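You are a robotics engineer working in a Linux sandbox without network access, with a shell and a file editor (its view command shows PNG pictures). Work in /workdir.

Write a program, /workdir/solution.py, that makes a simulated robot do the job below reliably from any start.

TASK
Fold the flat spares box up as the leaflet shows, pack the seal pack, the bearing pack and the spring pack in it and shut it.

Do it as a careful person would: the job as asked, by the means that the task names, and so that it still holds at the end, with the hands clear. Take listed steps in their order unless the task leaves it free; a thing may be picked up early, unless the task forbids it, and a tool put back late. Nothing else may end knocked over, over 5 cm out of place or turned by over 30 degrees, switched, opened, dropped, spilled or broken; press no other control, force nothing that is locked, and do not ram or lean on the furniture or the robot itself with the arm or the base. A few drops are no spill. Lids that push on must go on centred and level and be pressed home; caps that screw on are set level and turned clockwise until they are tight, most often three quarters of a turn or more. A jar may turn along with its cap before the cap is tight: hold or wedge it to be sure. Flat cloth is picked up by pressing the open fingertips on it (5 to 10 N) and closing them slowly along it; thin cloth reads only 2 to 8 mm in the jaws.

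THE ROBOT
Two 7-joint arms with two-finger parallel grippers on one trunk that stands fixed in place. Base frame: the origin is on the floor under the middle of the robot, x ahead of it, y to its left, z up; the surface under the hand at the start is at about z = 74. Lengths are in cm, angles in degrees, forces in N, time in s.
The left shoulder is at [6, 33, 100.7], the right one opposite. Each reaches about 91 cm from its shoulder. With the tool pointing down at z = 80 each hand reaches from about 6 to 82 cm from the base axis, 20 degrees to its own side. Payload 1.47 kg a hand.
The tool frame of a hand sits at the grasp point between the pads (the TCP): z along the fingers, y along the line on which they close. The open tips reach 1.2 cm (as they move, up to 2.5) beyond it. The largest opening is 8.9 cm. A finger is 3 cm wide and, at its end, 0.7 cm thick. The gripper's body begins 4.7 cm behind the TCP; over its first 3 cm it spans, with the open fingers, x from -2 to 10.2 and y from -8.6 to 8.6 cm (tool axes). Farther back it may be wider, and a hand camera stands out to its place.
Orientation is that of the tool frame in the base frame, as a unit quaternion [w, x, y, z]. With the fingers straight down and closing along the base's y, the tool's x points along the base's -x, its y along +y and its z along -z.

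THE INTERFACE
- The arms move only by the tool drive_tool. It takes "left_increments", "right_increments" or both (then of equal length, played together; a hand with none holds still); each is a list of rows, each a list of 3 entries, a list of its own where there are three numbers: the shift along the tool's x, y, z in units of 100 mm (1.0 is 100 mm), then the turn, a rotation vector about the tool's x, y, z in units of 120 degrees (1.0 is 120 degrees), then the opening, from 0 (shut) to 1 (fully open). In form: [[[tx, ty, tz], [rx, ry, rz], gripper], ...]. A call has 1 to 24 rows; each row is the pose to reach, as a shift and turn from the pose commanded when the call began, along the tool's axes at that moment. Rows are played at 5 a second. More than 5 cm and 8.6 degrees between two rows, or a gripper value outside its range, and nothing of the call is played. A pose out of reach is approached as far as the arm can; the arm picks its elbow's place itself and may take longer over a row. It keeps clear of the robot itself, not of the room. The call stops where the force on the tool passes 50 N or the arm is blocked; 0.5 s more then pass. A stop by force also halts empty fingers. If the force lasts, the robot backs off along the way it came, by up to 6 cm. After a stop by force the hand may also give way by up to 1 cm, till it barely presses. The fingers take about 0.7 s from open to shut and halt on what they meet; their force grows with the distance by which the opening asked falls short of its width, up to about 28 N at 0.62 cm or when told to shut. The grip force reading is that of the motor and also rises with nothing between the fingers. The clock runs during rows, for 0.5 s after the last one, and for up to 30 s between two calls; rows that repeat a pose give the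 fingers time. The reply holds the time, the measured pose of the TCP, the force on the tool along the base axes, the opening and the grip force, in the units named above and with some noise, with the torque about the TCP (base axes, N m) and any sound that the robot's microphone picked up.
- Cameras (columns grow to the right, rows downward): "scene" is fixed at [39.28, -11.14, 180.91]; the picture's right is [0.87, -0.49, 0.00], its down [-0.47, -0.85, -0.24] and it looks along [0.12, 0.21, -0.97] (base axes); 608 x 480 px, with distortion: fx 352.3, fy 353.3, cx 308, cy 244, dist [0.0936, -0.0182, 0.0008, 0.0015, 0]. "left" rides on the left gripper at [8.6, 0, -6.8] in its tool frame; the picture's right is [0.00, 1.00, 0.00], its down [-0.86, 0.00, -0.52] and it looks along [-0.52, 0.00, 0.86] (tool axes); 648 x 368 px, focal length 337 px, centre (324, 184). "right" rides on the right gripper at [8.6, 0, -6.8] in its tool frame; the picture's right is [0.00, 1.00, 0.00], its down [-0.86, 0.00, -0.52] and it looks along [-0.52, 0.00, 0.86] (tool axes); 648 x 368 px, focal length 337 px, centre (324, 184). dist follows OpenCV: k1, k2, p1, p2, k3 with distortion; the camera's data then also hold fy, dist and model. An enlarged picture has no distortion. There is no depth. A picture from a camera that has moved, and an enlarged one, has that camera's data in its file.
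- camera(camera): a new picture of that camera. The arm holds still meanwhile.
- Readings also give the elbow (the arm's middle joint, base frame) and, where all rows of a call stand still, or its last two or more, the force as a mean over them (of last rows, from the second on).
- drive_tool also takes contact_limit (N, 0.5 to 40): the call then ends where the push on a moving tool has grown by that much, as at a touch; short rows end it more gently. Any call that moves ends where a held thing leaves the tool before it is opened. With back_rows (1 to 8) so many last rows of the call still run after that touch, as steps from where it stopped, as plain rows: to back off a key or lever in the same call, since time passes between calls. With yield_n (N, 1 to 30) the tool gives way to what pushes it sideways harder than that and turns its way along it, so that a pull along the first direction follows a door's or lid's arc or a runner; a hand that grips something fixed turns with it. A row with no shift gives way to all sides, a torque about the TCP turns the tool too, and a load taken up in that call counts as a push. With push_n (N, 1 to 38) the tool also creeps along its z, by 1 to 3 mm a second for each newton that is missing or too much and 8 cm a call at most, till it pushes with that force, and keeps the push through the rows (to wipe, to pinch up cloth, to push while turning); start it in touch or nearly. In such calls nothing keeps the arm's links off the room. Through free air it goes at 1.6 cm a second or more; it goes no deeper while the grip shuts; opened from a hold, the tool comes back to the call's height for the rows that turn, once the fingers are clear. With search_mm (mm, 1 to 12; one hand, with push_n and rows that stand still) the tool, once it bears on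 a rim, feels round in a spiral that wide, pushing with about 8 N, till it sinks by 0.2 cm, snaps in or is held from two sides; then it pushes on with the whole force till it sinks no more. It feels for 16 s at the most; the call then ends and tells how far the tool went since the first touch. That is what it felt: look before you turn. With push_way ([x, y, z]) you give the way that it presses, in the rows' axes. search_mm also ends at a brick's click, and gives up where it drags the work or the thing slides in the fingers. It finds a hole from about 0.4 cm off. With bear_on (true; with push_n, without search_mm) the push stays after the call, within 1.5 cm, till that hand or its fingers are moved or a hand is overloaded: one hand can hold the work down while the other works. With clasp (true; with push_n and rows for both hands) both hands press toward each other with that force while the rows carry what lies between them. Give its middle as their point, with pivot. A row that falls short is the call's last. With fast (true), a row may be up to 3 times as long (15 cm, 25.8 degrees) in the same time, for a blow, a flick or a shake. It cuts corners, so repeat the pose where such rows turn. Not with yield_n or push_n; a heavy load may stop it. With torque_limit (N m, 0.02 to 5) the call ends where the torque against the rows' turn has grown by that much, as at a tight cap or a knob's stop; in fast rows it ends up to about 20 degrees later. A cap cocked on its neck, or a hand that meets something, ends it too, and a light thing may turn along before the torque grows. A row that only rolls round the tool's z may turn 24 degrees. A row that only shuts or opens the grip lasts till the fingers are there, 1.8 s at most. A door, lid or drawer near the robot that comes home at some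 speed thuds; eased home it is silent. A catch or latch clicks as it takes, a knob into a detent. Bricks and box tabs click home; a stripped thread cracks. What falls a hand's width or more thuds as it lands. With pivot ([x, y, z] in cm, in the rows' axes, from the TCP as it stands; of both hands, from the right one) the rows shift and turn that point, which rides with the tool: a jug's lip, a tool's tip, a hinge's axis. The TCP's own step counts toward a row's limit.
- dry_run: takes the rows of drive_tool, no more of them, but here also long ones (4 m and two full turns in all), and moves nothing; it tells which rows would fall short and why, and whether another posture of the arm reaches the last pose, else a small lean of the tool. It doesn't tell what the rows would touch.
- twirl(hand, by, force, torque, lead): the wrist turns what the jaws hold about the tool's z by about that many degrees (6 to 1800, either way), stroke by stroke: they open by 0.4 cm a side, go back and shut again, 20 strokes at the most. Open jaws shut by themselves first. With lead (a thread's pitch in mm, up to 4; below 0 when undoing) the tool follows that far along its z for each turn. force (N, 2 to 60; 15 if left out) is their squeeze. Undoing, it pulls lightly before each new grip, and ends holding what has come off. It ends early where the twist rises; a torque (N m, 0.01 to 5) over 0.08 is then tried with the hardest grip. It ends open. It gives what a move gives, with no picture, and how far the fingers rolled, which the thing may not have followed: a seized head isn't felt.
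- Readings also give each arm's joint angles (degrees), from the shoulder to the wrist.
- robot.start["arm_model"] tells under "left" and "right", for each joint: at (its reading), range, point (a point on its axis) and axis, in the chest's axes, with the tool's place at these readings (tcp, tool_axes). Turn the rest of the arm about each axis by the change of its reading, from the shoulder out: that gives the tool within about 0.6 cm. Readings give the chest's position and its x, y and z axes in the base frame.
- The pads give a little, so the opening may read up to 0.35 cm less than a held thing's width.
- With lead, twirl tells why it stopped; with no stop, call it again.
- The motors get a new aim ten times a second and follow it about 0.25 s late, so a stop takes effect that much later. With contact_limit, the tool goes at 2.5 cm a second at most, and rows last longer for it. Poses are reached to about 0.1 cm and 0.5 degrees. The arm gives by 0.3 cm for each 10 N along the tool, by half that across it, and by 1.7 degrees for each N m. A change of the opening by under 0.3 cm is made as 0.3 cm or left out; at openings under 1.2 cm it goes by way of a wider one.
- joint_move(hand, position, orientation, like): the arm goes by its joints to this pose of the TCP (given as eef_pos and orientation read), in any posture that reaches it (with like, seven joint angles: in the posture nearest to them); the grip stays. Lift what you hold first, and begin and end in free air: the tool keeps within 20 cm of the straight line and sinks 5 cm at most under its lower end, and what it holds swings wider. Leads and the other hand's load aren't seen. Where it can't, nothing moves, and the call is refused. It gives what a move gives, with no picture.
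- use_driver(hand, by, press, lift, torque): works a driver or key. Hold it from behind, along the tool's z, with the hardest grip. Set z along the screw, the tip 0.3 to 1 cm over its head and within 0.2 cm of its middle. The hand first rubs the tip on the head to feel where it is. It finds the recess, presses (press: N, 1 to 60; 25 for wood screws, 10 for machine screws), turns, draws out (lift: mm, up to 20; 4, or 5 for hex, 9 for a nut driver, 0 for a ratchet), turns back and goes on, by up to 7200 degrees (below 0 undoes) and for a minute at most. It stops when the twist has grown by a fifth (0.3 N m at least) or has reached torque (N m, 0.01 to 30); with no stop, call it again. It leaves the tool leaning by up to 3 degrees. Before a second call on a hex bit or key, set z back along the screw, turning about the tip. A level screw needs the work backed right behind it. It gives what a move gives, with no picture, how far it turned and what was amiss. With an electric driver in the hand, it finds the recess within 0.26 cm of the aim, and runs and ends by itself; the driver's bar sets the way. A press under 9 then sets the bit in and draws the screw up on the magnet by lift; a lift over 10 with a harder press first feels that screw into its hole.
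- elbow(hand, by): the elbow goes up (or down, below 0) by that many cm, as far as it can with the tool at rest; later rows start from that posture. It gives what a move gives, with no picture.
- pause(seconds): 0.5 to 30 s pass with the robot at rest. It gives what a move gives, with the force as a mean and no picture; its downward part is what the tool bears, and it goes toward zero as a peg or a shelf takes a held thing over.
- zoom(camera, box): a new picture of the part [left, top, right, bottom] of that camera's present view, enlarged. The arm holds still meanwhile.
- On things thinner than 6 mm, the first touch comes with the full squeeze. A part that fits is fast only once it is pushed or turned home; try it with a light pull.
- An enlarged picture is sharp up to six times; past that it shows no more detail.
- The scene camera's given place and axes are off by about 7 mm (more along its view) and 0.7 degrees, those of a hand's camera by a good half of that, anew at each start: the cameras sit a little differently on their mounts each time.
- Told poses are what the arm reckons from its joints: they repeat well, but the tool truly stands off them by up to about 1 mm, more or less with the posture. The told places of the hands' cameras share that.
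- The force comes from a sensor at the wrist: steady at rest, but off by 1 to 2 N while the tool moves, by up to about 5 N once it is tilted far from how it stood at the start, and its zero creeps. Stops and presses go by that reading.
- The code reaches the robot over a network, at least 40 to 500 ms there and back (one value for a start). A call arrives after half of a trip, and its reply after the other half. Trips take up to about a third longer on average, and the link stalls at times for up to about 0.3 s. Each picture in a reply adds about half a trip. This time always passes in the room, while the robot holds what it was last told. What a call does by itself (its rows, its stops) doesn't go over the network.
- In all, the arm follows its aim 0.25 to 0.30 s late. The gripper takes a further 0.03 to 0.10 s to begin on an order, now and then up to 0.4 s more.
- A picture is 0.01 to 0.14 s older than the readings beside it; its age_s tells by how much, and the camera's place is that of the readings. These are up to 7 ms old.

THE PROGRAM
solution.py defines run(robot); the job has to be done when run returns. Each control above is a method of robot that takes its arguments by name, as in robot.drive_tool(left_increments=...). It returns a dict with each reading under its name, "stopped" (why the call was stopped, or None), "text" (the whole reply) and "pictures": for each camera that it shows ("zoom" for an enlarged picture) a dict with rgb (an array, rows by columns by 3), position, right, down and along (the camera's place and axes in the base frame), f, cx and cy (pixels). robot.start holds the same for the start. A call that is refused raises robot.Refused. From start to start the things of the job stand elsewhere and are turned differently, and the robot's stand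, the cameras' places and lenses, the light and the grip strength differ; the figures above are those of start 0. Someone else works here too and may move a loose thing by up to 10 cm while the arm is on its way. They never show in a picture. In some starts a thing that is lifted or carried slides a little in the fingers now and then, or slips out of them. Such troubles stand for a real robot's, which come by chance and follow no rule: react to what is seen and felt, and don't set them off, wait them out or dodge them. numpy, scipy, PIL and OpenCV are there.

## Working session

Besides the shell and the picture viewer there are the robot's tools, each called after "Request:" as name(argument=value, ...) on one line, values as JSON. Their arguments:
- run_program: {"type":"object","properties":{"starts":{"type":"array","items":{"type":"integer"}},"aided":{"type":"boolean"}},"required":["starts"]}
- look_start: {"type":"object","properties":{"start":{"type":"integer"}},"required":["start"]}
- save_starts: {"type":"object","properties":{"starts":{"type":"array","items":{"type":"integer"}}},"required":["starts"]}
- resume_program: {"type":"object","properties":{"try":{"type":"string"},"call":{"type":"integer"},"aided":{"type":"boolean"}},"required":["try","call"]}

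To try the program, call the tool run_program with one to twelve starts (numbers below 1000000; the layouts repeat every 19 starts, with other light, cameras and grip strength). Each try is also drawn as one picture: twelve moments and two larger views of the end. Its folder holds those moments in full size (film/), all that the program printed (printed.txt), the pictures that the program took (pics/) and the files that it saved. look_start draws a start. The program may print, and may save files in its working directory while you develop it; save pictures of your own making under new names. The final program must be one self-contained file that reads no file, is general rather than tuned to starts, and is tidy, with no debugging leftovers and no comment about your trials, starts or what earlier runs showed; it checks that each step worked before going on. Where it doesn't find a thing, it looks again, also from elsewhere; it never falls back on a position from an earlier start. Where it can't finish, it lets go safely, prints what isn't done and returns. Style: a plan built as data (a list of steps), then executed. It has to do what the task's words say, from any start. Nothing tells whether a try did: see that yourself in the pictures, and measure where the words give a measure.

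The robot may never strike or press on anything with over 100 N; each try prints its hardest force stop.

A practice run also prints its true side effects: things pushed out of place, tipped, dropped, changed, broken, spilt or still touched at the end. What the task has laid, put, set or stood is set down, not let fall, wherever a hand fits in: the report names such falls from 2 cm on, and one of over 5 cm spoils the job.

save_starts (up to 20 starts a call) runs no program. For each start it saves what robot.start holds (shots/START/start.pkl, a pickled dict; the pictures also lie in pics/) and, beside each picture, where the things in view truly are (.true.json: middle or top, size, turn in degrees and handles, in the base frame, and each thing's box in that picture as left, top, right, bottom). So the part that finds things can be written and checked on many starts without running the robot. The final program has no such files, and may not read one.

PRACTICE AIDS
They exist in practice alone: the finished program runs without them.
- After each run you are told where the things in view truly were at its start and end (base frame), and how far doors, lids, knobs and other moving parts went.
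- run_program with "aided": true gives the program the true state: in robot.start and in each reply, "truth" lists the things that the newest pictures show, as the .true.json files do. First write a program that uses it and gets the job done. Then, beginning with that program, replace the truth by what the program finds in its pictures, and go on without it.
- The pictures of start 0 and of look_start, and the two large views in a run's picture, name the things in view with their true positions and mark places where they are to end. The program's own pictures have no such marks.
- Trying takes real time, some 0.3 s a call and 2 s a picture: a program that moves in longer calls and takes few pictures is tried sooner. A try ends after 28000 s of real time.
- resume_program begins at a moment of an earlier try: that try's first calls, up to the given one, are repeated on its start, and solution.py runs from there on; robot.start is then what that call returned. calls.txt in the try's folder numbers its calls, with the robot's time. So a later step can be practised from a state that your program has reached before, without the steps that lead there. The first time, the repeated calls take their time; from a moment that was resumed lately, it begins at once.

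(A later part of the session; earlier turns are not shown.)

Request:
run_program(starts=[200,201,202,203,204,205,206,207,208,209])

```text
start 200: the program ran to its end; ended at 933 s after 413 calls; force stops 0; side effects: none; picture: runs/079_start200/film.png
truly, at the start (base frame, cm): flat spares box middle [54.8, 12.9, 74.1], turned -120.0 degrees; seal pack middle [46.0, 37.0, 74.9], turned -168.0 degrees; flat spares box inside top [55.0, 12.8, 74.3], turned -120.0 degrees; bearing pack middle [37.6, 1.6, 74.9], turned 47.0 degrees; spring pack middle [66.6, -14.8, 74.9], turned 140.0 degrees; flat spares box right side middle [48.6, 2.0, 74.1], turned to 0.0 degrees (shut 90.0, open 0.0); flat spares box inner wall middle [42.4, 19.9, 74.1], turned to -0.0 degrees (shut 90.0, open 0.0); flat spares box wall top middle [44.7, 18.6, 74.1], turned to -0.0 degrees (shut 90.0, open 0.0); flat spares box right back ear middle [56.3, -2.4, 74.1], turned to 0.0 degrees (shut 90.0, open 0.0); flat spares box left front ear middle [53.2, 28.2, 74.1], turned to -0.0 degrees (shut 90.0, open 0.0); flat spares box front wall middle [47.1, 17.2, 74.1], turned to -0.0 degrees (shut 90.0, open 0.0); flat spares box right front ear middle [40.8, 6.4, 74.1], turned to -0.0 degrees (shut 90.0, open 0.0); flat spares box right lid wing middle [64.3, -5.7, 74.1], turned to 0.0 degrees (shut 90.0, open 0.0); flat spares box left side middle [61.0, 23.8, 74.1], turned to 0.0 degrees (shut 90.0, open 0.0); flat spares box back wall middle [62.5, 8.5, 74.1], turned to -0.0 degrees (shut 90.0, open 0.0); flat spares box left back ear middle [68.6, 19.5, 74.1], turned to 0.0 degrees (shut 90.0, open 0.0)
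truly, at the end (base frame, cm): flat spares box middle [52.9, -6.4, 74.1], turned 89.0 degrees; flat spares box inside top [52.8, -6.4, 74.3], turned 89.0 degrees; flat spares box left lid wing middle [52.3, -16.0, 77.0], turned to 93.1 degrees (shut 90.0, open 0.0); flat spares box right lid wing middle [52.6, 3.2, 77.0], turned to 93.7 degrees (shut 90.0, open 0.0); flat spares box left side middle [52.8, -16.5, 76.6], turned to 90.3 degrees (shut 90.0, open 0.0); flat spares box right side middle [53.1, 3.8, 76.6], turned to 90.1 degrees (shut 90.0, open 0.0); flat spares box lid middle [52.2, -6.3, 78.8], turned to 93.9 degrees (shut 90.0, open 0.0); flat spares box wall top middle [59.0, -6.4, 79.0], turned to 81.0 degrees (shut 90.0, open 0.0); flat spares box back wall middle [46.4, -6.3, 76.6], turned to 87.5 degrees (shut 90.0, open 0.0); flat spares box lid flap middle [58.2, -6.4, 76.7], turned to 85.8 degrees (shut 90.0, open 0.0); flat spares box inner wall middle [58.7, -6.4, 76.7], turned to 98.1 degrees (shut 90.0, open 0.0); flat spares box front wall middle [59.4, -6.4, 76.6], turned to 89.5 degrees (shut 90.0, open 0.0)
truly, parts that move: flat spares box right side turns from 90 (shut) to 0 (open) degrees: 0 at the start, 0 to 146 on the way, 90.1 at the end; flat spares box inner wall turns from 90 (shut) to 0 (open) degrees: -0 at the start, -0 to 108.6 on the way, 98.1 at the end; flat spares box wall top turns from 90 (shut) to 0 (open) degrees: -0 at the start, -0 to 97.8 on the way, 81 at the end; flat spares box right back ear turns from 90 (shut) to 0 (open) degrees: 0 at the start, -27.6 to 161.2 on the way, 89.4 at the end; flat spares box left front ear turns from 90 (shut) to 0 (open) degrees: -0 at the start, -26.8 to 152 on the way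, 89.6 at the end; flat spares box front wall turns from 90 (shut) to 0 (open) degrees: -0 at the start, -0 to 91.6 on the way, 89.5 at the end; flat spares box right front ear turns from 90 (shut) to 0 (open) degrees: -0 at the start, -27.7 to 150.3 on the way, 89.6 at the end; flat spares box right lid wing turns from 90 (shut) to 0 (open) degrees: 0 at the start, 0 to 158.5 on the way, 93.7 at the end
fold the right wing in: it did not work
The box is folded, packed and shut.

start 201: the program ran to its end; ended at 910 s after 412 calls; force stops 0; side effects: none; picture: runs/079_start201/film.png
truly, at the start (base frame, cm): flat spares box middle [54.4, 5.1, 74.1], turned -93.0 degrees; seal pack middle [58.8, 29.8, 74.9], turned 98.0 degrees; flat spares box inside top [54.6, 5.1, 74.3], turned -93.0 degrees; bearing pack middle [60.4, -21.6, 74.9], turned 26.0 degrees; spring pack middle [72.3, -16.5, 74.9], turned -169.0 degrees; flat spares box left front ear middle [46.1, 18.1, 74.1], turned to -0.0 degrees (shut 90.0, open 0.0); flat spares box left side middle [55.1, 17.6, 74.1], turned to 0.0 degrees (shut 90.0, open 0.0); flat spares box inner wall middle [40.2, 5.9, 74.1], turned to -0.0 degrees (shut 90.0, open 0.0); flat spares box wall top middle [42.9, 5.7, 74.1], turned to -0.0 degrees (shut 90.0, open 0.0); flat spares box front wall middle [45.6, 5.6, 74.1], turned to -0.0 degrees (shut 90.0, open 0.0); flat spares box right front ear middle [44.8, -6.9, 74.1], turned to -0.0 degrees (shut 90.0, open 0.0); flat spares box right side middle [53.7, -7.4, 74.1], turned to 0.0 degrees (shut 90.0, open 0.0); flat spares box left back ear middle [63.9, 17.1, 74.1], turned to 0.0 degrees (shut 90.0, open 0.0); flat spares box right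 back ear middle [62.5, -7.9, 74.1], turned to 0.0 degrees (shut 90.0, open 0.0); flat spares box back wall middle [63.2, 4.6, 74.1], turned to -0.0 degrees (shut 90.0, open 0.0); flat spares box left lid wing middle [72.4, 15.6, 74.1], turned to 0.0 degrees (shut 90.0, open 0.0)
truly, at the end (base frame, cm): flat spares box inside top [52.5, -6.9, 74.3], turned 86.0 degrees; flat spares box left lid wing middle [51.5, -16.7, 77.0], turned to 88.0 degrees (shut 90.0, open 0.0); flat spares box right lid wing middle [53.0, 2.7, 77.0], turned to 91.6 degrees (shut 90.0, open 0.0); flat spares box left side middle [51.9, -17.1, 76.6], turned to 90.6 degrees (shut 90.0, open 0.0); flat spares box right side middle [53.5, 3.2, 76.6], turned to 90.1 degrees (shut 90.0, open 0.0); flat spares box lid middle [52.0, -6.9, 78.8], turned to 93.9 degrees (shut 90.0, open 0.0); flat spares box wall top middle [58.8, -7.4, 79.0], turned to 80.8 degrees (shut 90.0, open 0.0); flat spares box back wall middle [46.2, -6.5, 76.6], turned to 87.4 degrees (shut 90.0, open 0.0); flat spares box lid flap middle [58.0, -7.4, 76.7], turned to 85.8 degrees (shut 90.0, open 0.0); flat spares box inner wall middle [58.4, -7.4, 76.7], turned to 98.3 degrees (shut 90.0, open 0.0); flat spares box front wall middle [59.1, -7.4, 76.6], turned to 89.5 degrees (shut 90.0, open 0.0)
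truly, parts that move: flat spares box left front ear turns from 90 (shut) to 0 (open) degrees: -0 at the start, -26.9 to 149.2 on the way, 89.6 at the end; flat spares box left side turns from 90 (shut) to 0 (open) degrees: 0 at the start, 0 to 145.7 on the way, 90.6 at the end; flat spares box inner wall turns from 90 (shut) to 0 (open) degrees: -0 at the start, -0 to 109 on the way, 98.3 at the end; flat spares box wall top turns from 90 (shut) to 0 (open) degrees: -0 at the start, -0 to 97.6 on the way, 80.8 at the end; flat spares box front wall turns from 90 (shut) to 0 (open) degrees: -0 at the start, -0 to 91.4 on the way, 89.5 at the end; flat spares box right front ear turns from 90 (shut) to 0 (open) degrees: -0 at the start, -27.9 to 151 on the way, 89.6 at the end; flat spares box right side turns from 90 (shut) to 0 (open) degrees: 0 at the start, 0 to 146.6 on the way, 90.1 at the end; flat spares box left back ear turns from 90 (shut) to 0 (open) degrees: 0 at the start, -26.9 to 156.7 on the way, 89.5 at the end
fold the left wing in: it did not work
The box is folded, packed and shut.

start 202: the program ran to its end; ended at 914 s after 385 calls; force stops 0; side effects: none; picture: runs/079_start202/film.png
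truly, at the start (base frame, cm): flat spares box middle [57.9, -12.9, 74.1], turned 49.0 degrees; seal pack middle [70.8, 29.4, 74.9], turned -94.0 degrees; flat spares box inside top [57.8, -12.8, 74.3], turned 49.0 degrees; bearing pack middle [72.1, -36.7, 74.9], turned -119.0 degrees; spring pack middle [49.4, -32.5, 74.9], turned 50.0 degrees; flat spares box right lid wing middle [52.3, 7.2, 74.1], turned to 0.0 degrees (shut 90.0, open 0.0); flat spares box right back ear middle [59.5, 2.3, 74.1], turned to 0.0 degrees (shut 90.0, open 0.0); flat spares box lid middle [45.0, -1.7, 74.1], turned to -0.0 degrees (shut 90.0, open 0.0); flat spares box lid flap middle [39.0, 3.5, 74.1], turned to 0.0 degrees (shut 90.0, open 0.0); flat spares box left front ear middle [56.4, -28.3, 74.1], turned to -0.0 degrees (shut 90.0, open 0.0); flat spares box back wall middle [51.2, -7.1, 74.1], turned to -0.0 degrees (shut 90.0, open 0.0); flat spares box left side middle [49.6, -22.4, 74.1], turned to 0.0 degrees (shut 90.0, open 0.0); flat spares box right side middle [66.1, -3.4, 74.1], turned to 0.0 degrees (shut 90.0, open 0.0); flat spares box left back ear middle [43.0, -16.6, 74.1], turned to 0.0 degrees (shut 90.0, open 0.0); flat spares box left lid wing middle [37.2, -10.2, 74.1], turned to 0.0 degrees (shut 90.0, open 0.0); flat spares box front wall middle [64.6, -18.7, 74.1], turned to -0.0 degrees (shut 90.0, open 0.0)
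truly, at the end (base frame, cm): flat spares box inside top [52.6, -5.9, 74.3], turned 89.0 degrees; flat spares box left lid wing middle [52.1, -17.3, 79.5], turned to -19.9 degrees (shut 90.0, open 0.0); flat spares box right lid wing middle [52.6, 3.8, 77.2], turned to 90.7 degrees (shut 90.0, open 0.0); flat spares box right side middle [53.0, 4.2, 76.6], turned to 90.0 degrees (shut 90.0, open 0.0); flat spares box left side middle [52.5, -16.1, 76.6], turned to 89.2 degrees (shut 90.0, open 0.0); flat spares box lid middle [52.1, -5.9, 78.9], turned to 92.6 degrees (shut 90.0, open 0.0); flat spares box wall top middle [58.9, -6.0, 79.0], turned to 80.6 degrees (shut 90.0, open 0.0); flat spares box back wall middle [46.3, -5.7, 76.6], turned to 87.3 degrees (shut 90.0, open 0.0); flat spares box lid flap middle [58.1, -6.0, 77.0], turned to 86.9 degrees (shut 90.0, open 0.0); flat spares box inner wall middle [58.5, -6.0, 76.7], turned to 98.4 degrees (shut 90.0, open 0.0); flat spares box front wall middle [59.2, -6.1, 76.6], turned to 89.5 degrees (shut 90.0, open 0.0)
truly, parts that move: flat spares box right lid wing turns from 90 (shut) to 0 (open) degrees: 0 at the start, 0 to 156.6 on the way, 90.7 at the end; flat spares box right back ear turns from 90 (shut) to 0 (open) degrees: 0 at the start, -27.9 to 159.3 on the way, 89.4 at the end; flat spares box lid turns from 90 (shut) to 0 (open) degrees: -0 at the start, -0.8 to 92.7 on the way, 92.6 at the end; flat spares box lid flap turns from 90 (shut) to 0 (open) degrees: 0 at the start, 0 to 101 on the way, 86.9 at the end; flat spares box left front ear turns from 90 (shut) to 0 (open) degrees: -0 at the start, -27.9 to 149.2 on the way, 89.6 at the end; flat spares box back wall turns from 90 (shut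) to 0 (open) degrees: -0 at the start, -0.5 to 90.6 on the way, 87.3 at the end; flat spares box left side turns from 90 (shut) to 0 (open) degrees: 0 at the start, 0 to 146.5 on the way, 89.2 at the end; flat spares box right side turns from 90 (shut) to 0 (open) degrees: 0 at the start, 0 to 146.4 on the way, 90 at the end
fold the left wing in: it did not work
fold the right wing in: it did not work
fold the right wing in: it did not work
fold the right wing in: it did not work
The box is folded, packed and shut.

start 203: the program ran to its end; ended at 829 s after 352 calls; force stops 0; side effects: none; picture: runs/079_start203/film.png
truly, at the start (base frame, cm): flat spares box middle [59.3, -1.1, 74.1], turned 61.0 degrees; seal pack middle [60.9, 25.5, 74.9], turned 96.0 degrees; flat spares box inside top [59.2, -1.0, 74.3], turned 61.0 degrees; bearing pack middle [55.1, -25.0, 74.9], turned -5.0 degrees; spring pack middle [64.7, -34.4, 74.9], turned -128.0 degrees; flat spares box right lid wing middle [49.8, 17.4, 74.1], turned to 0.0 degrees (shut 90.0, open 0.0); flat spares box lid flap middle [37.5, 11.2, 74.1], turned to -0.0 degrees (shut 90.0, open 0.0); flat spares box lid middle [44.4, 7.3, 74.1], turned to -0.0 degrees (shut 90.0, open 0.0); flat spares box left side middle [53.1, -12.1, 74.1], turned to 0.0 degrees (shut 90.0, open 0.0); flat spares box back wall middle [51.6, 3.2, 74.1], turned to -0.0 degrees (shut 90.0, open 0.0); flat spares box right back ear middle [57.8, 14.1, 74.1], turned to 0.0 degrees (shut 90.0, open 0.0); flat spares box left front ear middle [61.0, -16.5, 74.1], turned to -0.0 degrees (shut 90.0, open 0.0); flat spares box left back ear middle [45.5, -7.7, 74.1], turned to 0.0 degrees (shut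 90.0, open 0.0); flat spares box left lid wing middle [38.5, -2.6, 74.1], turned to 0.0 degrees (shut 90.0, open 0.0); flat spares box right side middle [65.5, 9.8, 74.1], turned to 0.0 degrees (shut 90.0, open 0.0); flat spares box front wall middle [67.0, -5.4, 74.1], turned to -0.0 degrees (shut 90.0, open 0.0)
truly, at the end (base frame, cm): flat spares box right lid wing middle [51.8, 4.3, 77.1], turned to 89.4 degrees (shut 90.0, open 0.0); flat spares box left lid wing middle [52.6, -15.1, 77.1], turned to 90.2 degrees (shut 90.0, open 0.0); flat spares box right side middle [52.3, 4.8, 76.6], turned to 89.3 degrees (shut 90.0, open 0.0); flat spares box left side middle [53.0, -15.5, 76.6], turned to 90.3 degrees (shut 90.0, open 0.0); flat spares box lid middle [51.9, -5.4, 78.9], turned to 93.2 degrees (shut 90.0, open 0.0); flat spares box wall top middle [58.7, -5.2, 79.0], turned to 80.6 degrees (shut 90.0, open 0.0); flat spares box back wall middle [46.1, -5.6, 76.6], turned to 87.4 degrees (shut 90.0, open 0.0); flat spares box lid flap middle [57.9, -5.2, 76.9], turned to 86.5 degrees (shut 90.0, open 0.0); flat spares box inner wall middle [58.4, -5.2, 76.7], turned to 98.4 degrees (shut 90.0, open 0.0); flat spares box front wall middle [59.1, -5.2, 76.6], turned to 89.5 degrees (shut 90.0, open 0.0)
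truly, parts that move: flat spares box right lid wing turns from 90 (shut) to 0 (open) degrees: 0 at the start, -0.1 to 151.5 on the way, 89.4 at the end; flat spares box lid flap turns from 90 (shut) to 0 (open) degrees: -0 at the start, -0 to 103.7 on the way, 86.5 at the end; flat spares box lid turns from 90 (shut) to 0 (open) degrees: -0 at the start, -0.7 to 93.2 on the way, 93.2 at the end; flat spares box left side turns from 90 (shut) to 0 (open) degrees: 0 at the start, 0 to 146.3 on the way, 90.3 at the end; flat spares box back wall turns from 90 (shut) to 0 (open) degrees: -0 at the start, -0.5 to 90.7 on the way, 87.4 at the end; flat spares box right back ear turns from 90 (shut) to 0 (open) degrees: 0 at the start, -25.1 to 164.2 on the way, 89.4 at the end; flat spares box left front ear turns from 90 (shut) to 0 (open) degrees: -0 at the start, -27.9 to 149 on the way, 89.6 at the end; flat spares box left back ear turns from 90 (shut) to 0 (open) degrees: 0 at the start, -27.9 to 157 on the way, 89.4 at the end
fold the right wing in: it did not work
The box is folded, packed and shut.

start 204: the program ran to its end; ended at 975 s after 397 calls; force stops 0; side effects: none; picture: runs/079_start204/film.png
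truly, at the start (base frame, cm): flat spares box middle [63.3, 0.6, 74.1], turned -13.0 degrees; seal pack middle [64.6, 35.1, 74.9], turned 55.0 degrees; flat spares box inside top [63.3, 0.7, 74.3], turned -13.0 degrees; bearing pack middle [55.0, -24.2, 74.9], turned 179.0 degrees; spring pack middle [55.6, -35.5, 74.9], turned 21.0 degrees; flat spares box inner wall middle [60.0, -13.3, 74.1], turned to -0.0 degrees (shut 90.0, open 0.0); flat spares box left front ear middle [49.0, -5.3, 74.1], turned to -0.0 degrees (shut 90.0, open 0.0); flat spares box left back ear middle [53.1, 12.0, 74.1], turned to 0.0 degrees (shut 90.0, open 0.0); flat spares box wall top middle [60.6, -10.7, 74.1], turned to -0.0 degrees (shut 90.0, open 0.0); flat spares box left lid wing middle [56.1, 20.1, 74.1], turned to 0.0 degrees (shut 90.0, open 0.0); flat spares box front wall middle [61.3, -8.0, 74.1], turned to -0.0 degrees (shut 90.0, open 0.0); flat spares box left side middle [51.0, 3.4, 74.1], turned to 0.0 degrees (shut 90.0, open 0.0); flat spares box back wall middle [65.3, 9.2, 74.1], turned to -0.0 degrees (shut 90.0, open 0.0); flat spares box lid middle [67.2, 17.2, 74.1], turned to -0.0 degrees (shut 90.0, open 0.0); flat spares box right front ear middle [73.5, -11.0, 74.1], turned to -0.0 degrees (shut 90.0, open 0.0); flat spares box lid flap middle [69.0, 24.9, 74.1], turned to 0.0 degrees (shut 90.0, open 0.0)
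truly, at the end (base frame, cm): flat spares box right lid wing middle [52.5, 4.7, 77.1], turned to 87.8 degrees (shut 90.0, open 0.0); flat spares box left lid wing middle [53.8, -14.7, 77.1], turned to 89.3 degrees (shut 90.0, open 0.0); flat spares box right side middle [52.9, 5.2, 76.6], turned to 89.5 degrees (shut 90.0, open 0.0); flat spares box left side middle [54.3, -15.1, 76.6], turned to 91.1 degrees (shut 90.0, open 0.0); flat spares box lid middle [52.9, -5.0, 78.9], turned to 92.9 degrees (shut 90.0, open 0.0); flat spares box wall top middle [59.7, -4.6, 79.0], turned to 80.6 degrees (shut 90.0, open 0.0); flat spares box back wall middle [47.1, -5.4, 76.6], turned to 87.4 degrees (shut 90.0, open 0.0); flat spares box lid flap middle [58.9, -4.6, 76.9], turned to 86.7 degrees (shut 90.0, open 0.0); flat spares box inner wall middle [59.3, -4.6, 76.7], turned to 98.4 degrees (shut 90.0, open 0.0); flat spares box front wall middle [60.0, -4.5, 76.6], turned to 89.5 degrees (shut 90.0, open 0.0)
truly, parts that move: flat spares box inner wall turns from 90 (shut) to 0 (open) degrees: -0 at the start, -0 to 108.9 on the way, 98.4 at the end; flat spares box left front ear turns from 90 (shut) to 0 (open) degrees: -0 at the start, -27.9 to 147.9 on the way, 89.6 at the end; flat spares box left back ear turns from 90 (shut) to 0 (open) degrees: 0 at the start, -27.9 to 158.4 on the way, 89.5 at the end; flat spares box wall top turns from 90 (shut) to 0 (open) degrees: -0 at the start, -0 to 97.2 on the way, 80.6 at the end; flat spares box left lid wing turns from 90 (shut) to 0 (open) degrees: 0 at the start, -0.5 to 151.4 on the way, 89.3 at the end; flat spares box front wall turns from 90 (shut) to 0 (open) degrees: -0 at the start, -0 to 91.2 on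 the way, 89.5 at the end; flat spares box left side turns from 90 (shut) to 0 (open) degrees: 0 at the start, 0 to 146.6 on the way, 91.1 at the end; flat spares box back wall turns from 90 (shut) to 0 (open) degrees: -0 at the start, -0.7 to 90.6 on the way, 87.4 at the end
fold the left wing in: it did not work
pack the bearing pack: stopped in row 3 (right hand): the force on the tool changed by as much as was asked; the commanded pose now lies on the row's line, as far along as the tool got
The box is folded, packed and shut.

start 205: the program ran to its end; ended at 985 s after 432 calls; force stops 0; side effects: none; picture: runs/079_start205/film.png
truly, at the start (base frame, cm): flat spares box middle [59.7, -4.9, 74.1], turned -143.0 degrees; seal pack middle [58.6, 27.8, 74.9], turned -174.0 degrees; flat spares box inside top [59.8, -5.0, 74.3], turned -143.0 degrees; bearing pack middle [55.4, -25.3, 74.9], turned 97.0 degrees; spring pack middle [46.9, -30.5, 74.9], turned -14.0 degrees; flat spares box inner wall middle [51.1, 6.5, 74.1], turned to -0.0 degrees (shut 90.0, open 0.0); flat spares box wall top middle [52.7, 4.4, 74.1], turned to -0.0 degrees (shut 90.0, open 0.0); flat spares box front wall middle [54.4, 2.2, 74.1], turned to -0.0 degrees (shut 90.0, open 0.0); flat spares box right front ear middle [44.2, -5.2, 74.1], turned to -0.0 degrees (shut 90.0, open 0.0); flat spares box left front ear middle [64.3, 9.8, 74.1], turned to -0.0 degrees (shut 90.0, open 0.0); flat spares box right side middle [49.6, -12.4, 74.1], turned to 0.0 degrees (shut 90.0, open 0.0); flat spares box right back ear middle [54.9, -19.4, 74.1], turned to 0.0 degrees (shut 90.0, open 0.0); flat spares box right lid wing middle [60.9, -25.7, 74.1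], turned to 0.0 degrees (shut 90.0, open 0.0); flat spares box left side middle [69.7, 2.6, 74.1], turned to 0.0 degrees (shut 90.0, open 0.0); flat spares box back wall middle [65.0, -12.0, 74.1], turned to -0.0 degrees (shut 90.0, open 0.0)
truly, at the end (base frame, cm): flat spares box middle [53.2, -6.4, 74.1], turned 89.0 degrees; flat spares box inside top [53.0, -6.4, 74.3], turned 89.0 degrees; flat spares box left lid wing middle [52.6, -16.1, 77.1], turned to 90.6 degrees (shut 90.0, open 0.0); flat spares box right lid wing middle [52.8, 3.2, 77.1], turned to 91.7 degrees (shut 90.0, open 0.0); flat spares box left side middle [53.1, -16.5, 76.6], turned to 91.5 degrees (shut 90.0, open 0.0); flat spares box right side middle [53.3, 3.8, 76.6], turned to 89.3 degrees (shut 90.0, open 0.0); flat spares box lid middle [52.5, -6.4, 78.9], turned to 92.9 degrees (shut 90.0, open 0.0); flat spares box wall top middle [59.3, -6.5, 79.0], turned to 81.0 degrees (shut 90.0, open 0.0); flat spares box back wall middle [46.6, -6.3, 76.6], turned to 87.4 degrees (shut 90.0, open 0.0); flat spares box lid flap middle [58.4, -6.5, 76.9], turned to 86.8 degrees (shut 90.0, open 0.0); flat spares box inner wall middle [58.9, -6.5, 76.7], turned to 98.1 degrees (shut 90.0, open 0.0); flat spares box front wall middle [59.6, -6.5, 76.6], turned to 89.5 degrees (shut 90.0, open 0.0)
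truly, parts that move: flat spares box inner wall turns from 90 (shut) to 0 (open) degrees: -0 at the start, -0 to 108.8 on the way, 98.1 at the end; flat spares box wall top turns from 90 (shut) to 0 (open) degrees: -0 at the start, -0 to 97.8 on the way, 81 at the end; flat spares box front wall turns from 90 (shut) to 0 (open) degrees: -0 at the start, -0 to 91.4 on the way, 89.5 at the end; flat spares box right front ear turns from 90 (shut) to 0 (open) degrees: -0 at the start, -26.2 to 153.1 on the way, 89.6 at the end; flat spares box left front ear turns from 90 (shut) to 0 (open) degrees: -0 at the start, -26.1 to 150.9 on the way, 89.6 at the end; flat spares box right side turns from 90 (shut) to 0 (open) degrees: 0 at the start, 0 to 145.4 on the way, 89.3 at the end; flat spares box right back ear turns from 90 (shut) to 0 (open) degrees: 0 at the start, -26.1 to 161.7 on the way, 89.4 at the end; flat spares box right lid wing turns from 90 (shut) to 0 (open) degrees: 0 at the start, 0 to 155.7 on the way, 91.7 at the end
fold the left wing in: it did not work
fold the right wing in: it did not work
fold the right wing in: it did not work
fold the right wing in: it did not work
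The box is folded, packed and shut.

start 206: the program ran to its end; ended at 794 s after 350 calls; force stops 0; side effects: none; picture: runs/079_start206/film.png
truly, at the start (base frame, cm): flat spares box middle [51.6, 16.2, 74.1], turned 82.0 degrees; seal pack middle [42.5, 41.0, 74.9], turned -66.0 degrees; flat spares box inside top [51.5, 16.2, 74.3], turned 82.0 degrees; bearing pack middle [46.4, -3.4, 74.9], turned 140.0 degrees; spring pack middle [44.4, -21.2, 74.9], turned -146.0 degrees; flat spares box left side middle [50.0, 3.7, 74.1], turned to 0.0 degrees (shut 90.0, open 0.0); flat spares box left back ear middle [41.3, 4.9, 74.1], turned to 0.0 degrees (shut 90.0, open 0.0); flat spares box left front ear middle [58.9, 2.6, 74.1], turned to -0.0 degrees (shut 90.0, open 0.0); flat spares box left lid wing middle [32.9, 7.1, 74.1], turned to 0.0 degrees (shut 90.0, open 0.0); flat spares box right lid wing middle [35.9, 29.9, 74.1], turned to 0.0 degrees (shut 90.0, open 0.0); flat spares box right back ear middle [44.6, 29.8, 74.1], turned to 0.0 degrees (shut 90.0, open 0.0); flat spares box lid middle [34.7, 18.5, 74.1], turned to -0.0 degrees (shut 90.0, open 0.0); flat spares box back wall middle [42.9, 17.4, 74.1], turned to -0.0 degrees (shut 90.0, open 0.0); flat spares box lid flap middle [26.9, 19.5, 74.1], turned to -0.0 degrees (shut 90.0, open 0.0); flat spares box right side middle [53.3, 28.6, 74.1], turned to 0.0 degrees (shut 90.0, open 0.0); flat spares box front wall middle [60.4, 15.0, 74.1], turned to -0.0 degrees (shut 90.0, open 0.0)
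truly, at the end (base frame, cm): flat spares box inside top [53.2, -5.3, 74.3], turned 92.0 degrees; flat spares box right lid wing middle [52.5, 4.2, 77.1], turned to 96.0 degrees (shut 90.0, open 0.0); flat spares box left lid wing middle [53.2, -14.9, 77.1], turned to 90.9 degrees (shut 90.0, open 0.0); flat spares box right side middle [53.0, 4.9, 76.6], turned to 90.0 degrees (shut 90.0, open 0.0); flat spares box left side middle [53.7, -15.3, 76.6], turned to 91.5 degrees (shut 90.0, open 0.0); flat spares box lid middle [52.6, -5.3, 78.9], turned to 93.1 degrees (shut 90.0, open 0.0); flat spares box wall top middle [59.4, -5.0, 79.0], turned to 80.7 degrees (shut 90.0, open 0.0); flat spares box back wall middle [46.8, -5.5, 76.6], turned to 87.4 degrees (shut 90.0, open 0.0); flat spares box lid flap middle [58.6, -5.1, 76.9], turned to 86.5 degrees (shut 90.0, open 0.0); flat spares box inner wall middle [59.0, -5.0, 76.7], turned to 98.3 degrees (shut 90.0, open 0.0); flat spares box front wall middle [59.8, -5.0, 76.6], turned to 89.5 degrees (shut 90.0, open 0.0)
truly, parts that move: flat spares box left side turns from 90 (shut) to 0 (open) degrees: 0 at the start, 0 to 147.1 on the way, 91.5 at the end; flat spares box left back ear turns from 90 (shut) to 0 (open) degrees: 0 at the start, -30 to 157.4 on the way, 89.5 at the end; flat spares box left front ear turns from 90 (shut) to 0 (open) degrees: -0 at the start, -30 to 148.6 on the way, 89.6 at the end; flat spares box left lid wing turns from 90 (shut) to 0 (open) degrees: 0 at the start, -0.1 to 154.3 on the way, 90.9 at the end; flat spares box right lid wing turns from 90 (shut) to 0 (open) degrees: 0 at the start, -0.1 to 162.8 on the way, 96 at the end; flat spares box right back ear turns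 from 90 (shut) to 0 (open) degrees: 0 at the start, -27.8 to 161.4 on the way, 89.4 at the end; flat spares box lid turns from 90 (shut) to 0 (open) degrees: -0 at the start, -0 to 93.1 on the way, 93.1 at the end; flat spares box back wall turns from 90 (shut) to 0 (open) degrees: -0 at the start, -0.5 to 90.7 on the way, 87.4 at the end
The box is folded, packed and shut.

start 207: the program ran to its end; ended at 1022 s after 398 calls; force stops 0; side effects: none; picture: runs/079_start207/film.png
truly, at the start (base frame, cm): flat spares box middle [45.2, -6.6, 74.1], turned -100.0 degrees; seal pack middle [46.6, 21.1, 74.9], turned 58.0 degrees; flat spares box inside top [45.4, -6.6, 74.3], turned -100.0 degrees; bearing pack middle [47.8, -46.2, 74.9], turned 38.0 degrees; spring pack middle [44.8, -31.1, 74.9], turned 152.0 degrees; flat spares box right back ear middle [51.7, -20.4, 74.1], turned to 0.0 degrees (shut 90.0, open 0.0); flat spares box right lid wing middle [60.4, -20.9, 74.1], turned to 0.0 degrees (shut 90.0, open 0.0); flat spares box right side middle [43.0, -19.0, 74.1], turned to 0.0 degrees (shut 90.0, open 0.0); flat spares box right front ear middle [34.2, -17.4, 74.1], turned to -0.0 degrees (shut 90.0, open 0.0); flat spares box left front ear middle [38.5, 7.3, 74.1], turned to -0.0 degrees (shut 90.0, open 0.0); flat spares box front wall middle [36.5, -5.1, 74.1], turned to -0.0 degrees (shut 90.0, open 0.0); flat spares box left side middle [47.3, 5.8, 74.1], turned to 0.0 degrees (shut 90.0, open 0.0); flat spares box wall top middle [33.8, -4.6, 74.1], turned to -0.0 degrees (shut 90.0, open 0.0); flat spares box back wall middle [53.9, -8.1, 74.1], turned to -0.0 degrees (shut 90.0, open 0.0); flat spares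 box inner wall middle [31.1, -4.1, 74.1], turned to -0.0 degrees (shut 90.0, open 0.0); flat spares box lid middle [62.1, -9.5, 74.1], turned to -0.0 degrees (shut 90.0, open 0.0)
truly, at the end (base frame, cm): flat spares box left lid wing middle [52.8, -15.7, 77.0], turned to 90.7 degrees (shut 90.0, open 0.0); flat spares box right lid wing middle [52.6, 3.5, 77.0], turned to 94.4 degrees (shut 90.0, open 0.0); flat spares box left side middle [53.3, -16.1, 76.6], turned to 90.9 degrees (shut 90.0, open 0.0); flat spares box right side middle [53.1, 4.1, 76.6], turned to 89.9 degrees (shut 90.0, open 0.0); flat spares box lid middle [52.5, -6.0, 78.8], turned to 94.0 degrees (shut 90.0, open 0.0); flat spares box wall top middle [59.3, -6.0, 79.0], turned to 80.8 degrees (shut 90.0, open 0.0); flat spares box back wall middle [46.7, -6.1, 76.6], turned to 87.5 degrees (shut 90.0, open 0.0); flat spares box lid flap middle [58.5, -6.0, 76.7], turned to 85.7 degrees (shut 90.0, open 0.0); flat spares box inner wall middle [58.9, -6.0, 76.7], turned to 98.3 degrees (shut 90.0, open 0.0); flat spares box front wall middle [59.6, -6.0, 76.6], turned to 89.5 degrees (shut 90.0, open 0.0)
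truly, parts that move: flat spares box right back ear turns from 90 (shut) to 0 (open) degrees: 0 at the start, -27.9 to 160.3 on the way, 89.4 at the end; flat spares box right lid wing turns from 90 (shut) to 0 (open) degrees: 0 at the start, 0 to 159.7 on the way, 94.4 at the end; flat spares box right side turns from 90 (shut) to 0 (open) degrees: 0 at the start, 0 to 146.5 on the way, 89.9 at the end; flat spares box right front ear turns from 90 (shut) to 0 (open) degrees: -0 at the start, -27.9 to 150.6 on the way, 89.6 at the end; flat spares box left front ear turns from 90 (shut) to 0 (open) degrees: -0 at the start, -25.4 to 149.4 on the way, 89.6 at the end; flat spares box front wall turns from 90 (shut) to 0 (open) degrees: -0 at the start, -0 to 91 on the way, 89.5 at the end; flat spares box left side turns from 90 (shut) to 0 (open) degrees: 0 at the start, 0 to 145.2 on the way, 90.9 at the end; flat spares box wall top turns from 90 (shut) to 0 (open) degrees: -0 at the start, -0 to 97.7 on the way, 80.8 at the end
fold the left wing in: it did not work
fold the right wing in: it did not work
The box is folded, packed and shut.

start 208: the program ran to its end; ended at 778 s after 354 calls; force stops 0; side effects: none; picture: runs/079_start208/film.png
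truly, at the start (base frame, cm): flat spares box middle [53.0, -3.6, 74.1], turned -157.0 degrees; seal pack middle [45.5, 19.9, 74.9], turned 44.0 degrees; flat spares box inside top [53.1, -3.8, 74.3], turned -157.0 degrees; bearing pack middle [58.3, -41.6, 74.9], turned 163.0 degrees; spring pack middle [81.3, -31.8, 74.9], turned 82.0 degrees; flat spares box right lid wing middle [49.4, -24.2, 74.1], turned to 0.0 degrees (shut 90.0, open 0.0); flat spares box inner wall middle [47.4, 9.5, 74.1], turned to -0.0 degrees (shut 90.0, open 0.0); flat spares box wall top middle [48.4, 7.0, 74.1], turned to -0.0 degrees (shut 90.0, open 0.0); flat spares box front wall middle [49.5, 4.5, 74.1], turned to -0.0 degrees (shut 90.0, open 0.0); flat spares box lid flap middle [63.0, -26.5, 74.1], turned to 0.0 degrees (shut 90.0, open 0.0); flat spares box left front ear middle [61.0, 9.6, 74.1], turned to -0.0 degrees (shut 90.0, open 0.0); flat spares box lid middle [59.8, -19.3, 74.1], turned to -0.0 degrees (shut 90.0, open 0.0); flat spares box right back ear middle [45.0, -16.7, 74.1], turned to 0.0 degrees (shut 90.0, open 0.0); flat spares box left side middle [64.6, 1.4, 74.1], turned to 0.0 degrees (shut 90.0, open 0.0); flat spares box right front ear middle [37.9, -0.4, 74.1], turned to -0.0 degrees (shut 90.0, open 0.0); flat spares box back wall middle [56.5, -11.7, 74.1], turned to -0.0 degrees (shut 90.0, open 0.0)
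truly, at the end (base frame, cm): flat spares box middle [53.2, -6.1, 74.2], turned 87.0 degrees; seal pack middle [45.5, 19.9, 74.9], turned 44.0 degrees; flat spares box inside top [53.0, -6.1, 74.3], turned 87.0 degrees; bearing pack middle [58.3, -41.6, 74.9], turned 163.0 degrees; spring pack middle [71.6, -33.0, 74.9], turned 82.0 degrees; flat spares box right lid wing middle [42.3, 4.0, 83.7], turned to 94.0 degrees (shut 90.0, open 0.0); flat spares box left lid wing middle [40.5, -16.7, 83.3], turned to 32.3 degrees (shut 90.0, open 0.0); flat spares box lid flap middle [36.5, -5.3, 89.5], turned to 1.2 degrees (shut 90.0, open 0.0); flat spares box lid middle [40.4, -5.5, 82.6], turned to 16.4 degrees (shut 90.0, open 0.0); flat spares box left side middle [52.7, -16.2, 76.6], turned to 90.6 degrees (shut 90.0, open 0.0); flat spares box right back ear middle [47.8, 1.7, 76.6], turned to 95.9 degrees (shut 90.0, open 0.0); flat spares box right side middle [53.7, 4.1, 76.6], turned to 89.5 degrees (shut 90.0, open 0.0); flat spares box left back ear middle [46.9, -13.2, 76.5], turned to 93.3 degrees (shut 90.0, open 0.0); flat spares box wall top middle [59.3, -6.4, 79.0], turned to 80.6 degrees (shut 90.0, open 0.0); flat spares box back wall middle [45.0, -5.7, 75.8], turned to 44.0 degrees (shut 90.0, open 0.0); flat spares box inner wall middle [58.9, -6.4, 76.7], turned to 98.4 degrees (shut 90.0, open 0.0)
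truly, parts that move: flat spares box right lid wing turns from 90 (shut) to 0 (open) degrees: 0 at the start, 0 to 157.2 on the way, 94 at the end; flat spares box inner wall turns from 90 (shut) to 0 (open) degrees: -0 at the start, -0 to 108.8 on the way, 98.4 at the end; flat spares box wall top turns from 90 (shut) to 0 (open) degrees: -0 at the start, -0 to 97.7 on the way, 80.6 at the end; flat spares box front wall turns from 90 (shut) to 0 (open) degrees: -0 at the start, -0 to 91.5 on the way, 89.5 at the end; flat spares box lid flap turns from 90 (shut) to 0 (open) degrees: 0 at the start, 0 to 3.2 on the way, 1.2 at the end; flat spares box left front ear turns from 90 (shut) to 0 (open) degrees: -0 at the start, -26.7 to 151.6 on the way, 89.6 at the end; flat spares box lid turns from 90 (shut) to 0 (open) degrees: -0 at the start, -0.1 to 18 on the way, 16.4 at the end; flat spares box right back ear turns from 90 (shut) to 0 (open) degrees: 0 at the start, -26.8 to 161.6 on the way, 95.9 at the end
fold the front wall up: the pad lost the edge
fold the right wing in: it did not work
fold the right wing in: it did not work
fold the right wing in: it did not work
fold the right wing in: it did not work
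fold the right wing in: it did not work
Not done: fold the right wing in; fold the flap in; pack the seal pack; pack the bearing pack; pack the spring pack; count the packs in the tray; shut the lid

start 209: the program ran to its end; ended at 992 s after 410 calls; force stops 0; side effects: none; picture: runs/079_start209/film.png
truly, at the start (base frame, cm): flat spares box middle [56.6, 10.1, 74.1], turned -113.0 degrees; seal pack middle [52.6, 38.3, 74.9], turned -52.0 degrees; flat spares box inside top [56.8, 10.0, 74.3], turned -113.0 degrees; bearing pack middle [48.0, -8.1, 74.9], turned -16.0 degrees; spring pack middle [56.1, -22.4, 74.9], turned -174.0 degrees; flat spares box right side middle [51.6, -1.4, 74.1], turned to 0.0 degrees (shut 90.0, open 0.0); flat spares box right front ear middle [43.4, 2.2, 74.1], turned to -0.0 degrees (shut 90.0, open 0.0); flat spares box inner wall middle [43.5, 15.8, 74.1], turned to -0.0 degrees (shut 90.0, open 0.0); flat spares box wall top middle [46.0, 14.7, 74.1], turned to -0.0 degrees (shut 90.0, open 0.0); flat spares box right back ear middle [59.7, -4.9, 74.1], turned to 0.0 degrees (shut 90.0, open 0.0); flat spares box front wall middle [48.5, 13.6, 74.1], turned to -0.0 degrees (shut 90.0, open 0.0); flat spares box left front ear middle [53.4, 25.2, 74.1], turned to -0.0 degrees (shut 90.0, open 0.0); flat spares box right lid wing middle [68.1, -7.3, 74.1], turned to 0.0 degrees (shut 90.0, open 0.0); flat spares box left side middle [61.6, 21.7, 74.1], turned to 0.0 degrees (shut 90.0, open 0.0); flat spares box back wall middle [64.7, 6.6, 74.1], turned to -0.0 degrees (shut 90.0, open 0.0); flat spares box lid middle [72.4, 3.3, 74.1], turned to -0.0 degrees (shut 90.0, open 0.0)
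truly, at the end (base frame, cm): flat spares box inside top [52.4, -6.8, 74.3], turned 84.0 degrees; flat spares box left lid wing middle [51.1, -16.2, 77.2], turned to 97.7 degrees (shut 90.0, open 0.0); flat spares box right lid wing middle [53.2, 2.8, 77.2], turned to 92.0 degrees (shut 90.0, open 0.0); flat spares box left side middle [51.5, -16.9, 76.6], turned to 90.7 degrees (shut 90.0, open 0.0); flat spares box right back ear middle [47.3, 1.2, 76.6], turned to 89.4 degrees (shut 90.0, open 0.0); flat spares box right side middle [53.6, 3.2, 76.6], turned to 89.9 degrees (shut 90.0, open 0.0); flat spares box lid middle [51.8, -6.8, 79.0], turned to 92.2 degrees (shut 90.0, open 0.0); flat spares box wall top middle [58.6, -7.5, 79.0], turned to 81.0 degrees (shut 90.0, open 0.0); flat spares box back wall middle [46.1, -6.2, 76.6], turned to 87.3 degrees (shut 90.0, open 0.0); flat spares box lid flap middle [57.8, -7.4, 77.1], turned to 87.3 degrees (shut 90.0, open 0.0); flat spares box inner wall middle [58.2, -7.5, 76.7], turned to 98.1 degrees (shut 90.0, open 0.0); flat spares box front wall middle [58.9, -7.5, 76.6], turned to 89.5 degrees (shut 90.0, open 0.0)
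truly, parts that move: flat spares box right side turns from 90 (shut) to 0 (open) degrees: 0 at the start, 0 to 145.4 on the way, 89.9 at the end; flat spares box right front ear turns from 90 (shut) to 0 (open) degrees: -0 at the start, -25.9 to 150.5 on the way, 89.6 at the end; flat spares box inner wall turns from 90 (shut) to 0 (open) degrees: -0 at the start, -0 to 109 on the way, 98.1 at the end; flat spares box wall top turns from 90 (shut) to 0 (open) degrees: -0 at the start, -0 to 97.2 on the way, 81 at the end; flat spares box right back ear turns from 90 (shut) to 0 (open) degrees: 0 at the start, -25.9 to 159.1 on the way, 89.4 at the end; flat spares box front wall turns from 90 (shut) to 0 (open) degrees: -0 at the start, -0 to 90.9 on the way, 89.5 at the end; flat spares box left front ear turns from 90 (shut) to 0 (open) degrees: -0 at the start, -27.9 to 150.8 on the way, 89.6 at the end; flat spares box right lid wing turns from 90 (shut) to 0 (open) degrees: 0 at the start, 0 to 156.2 on the way, 92 at the end
fold the right wing in: it did not work
The box is folded, packed and shut.
```

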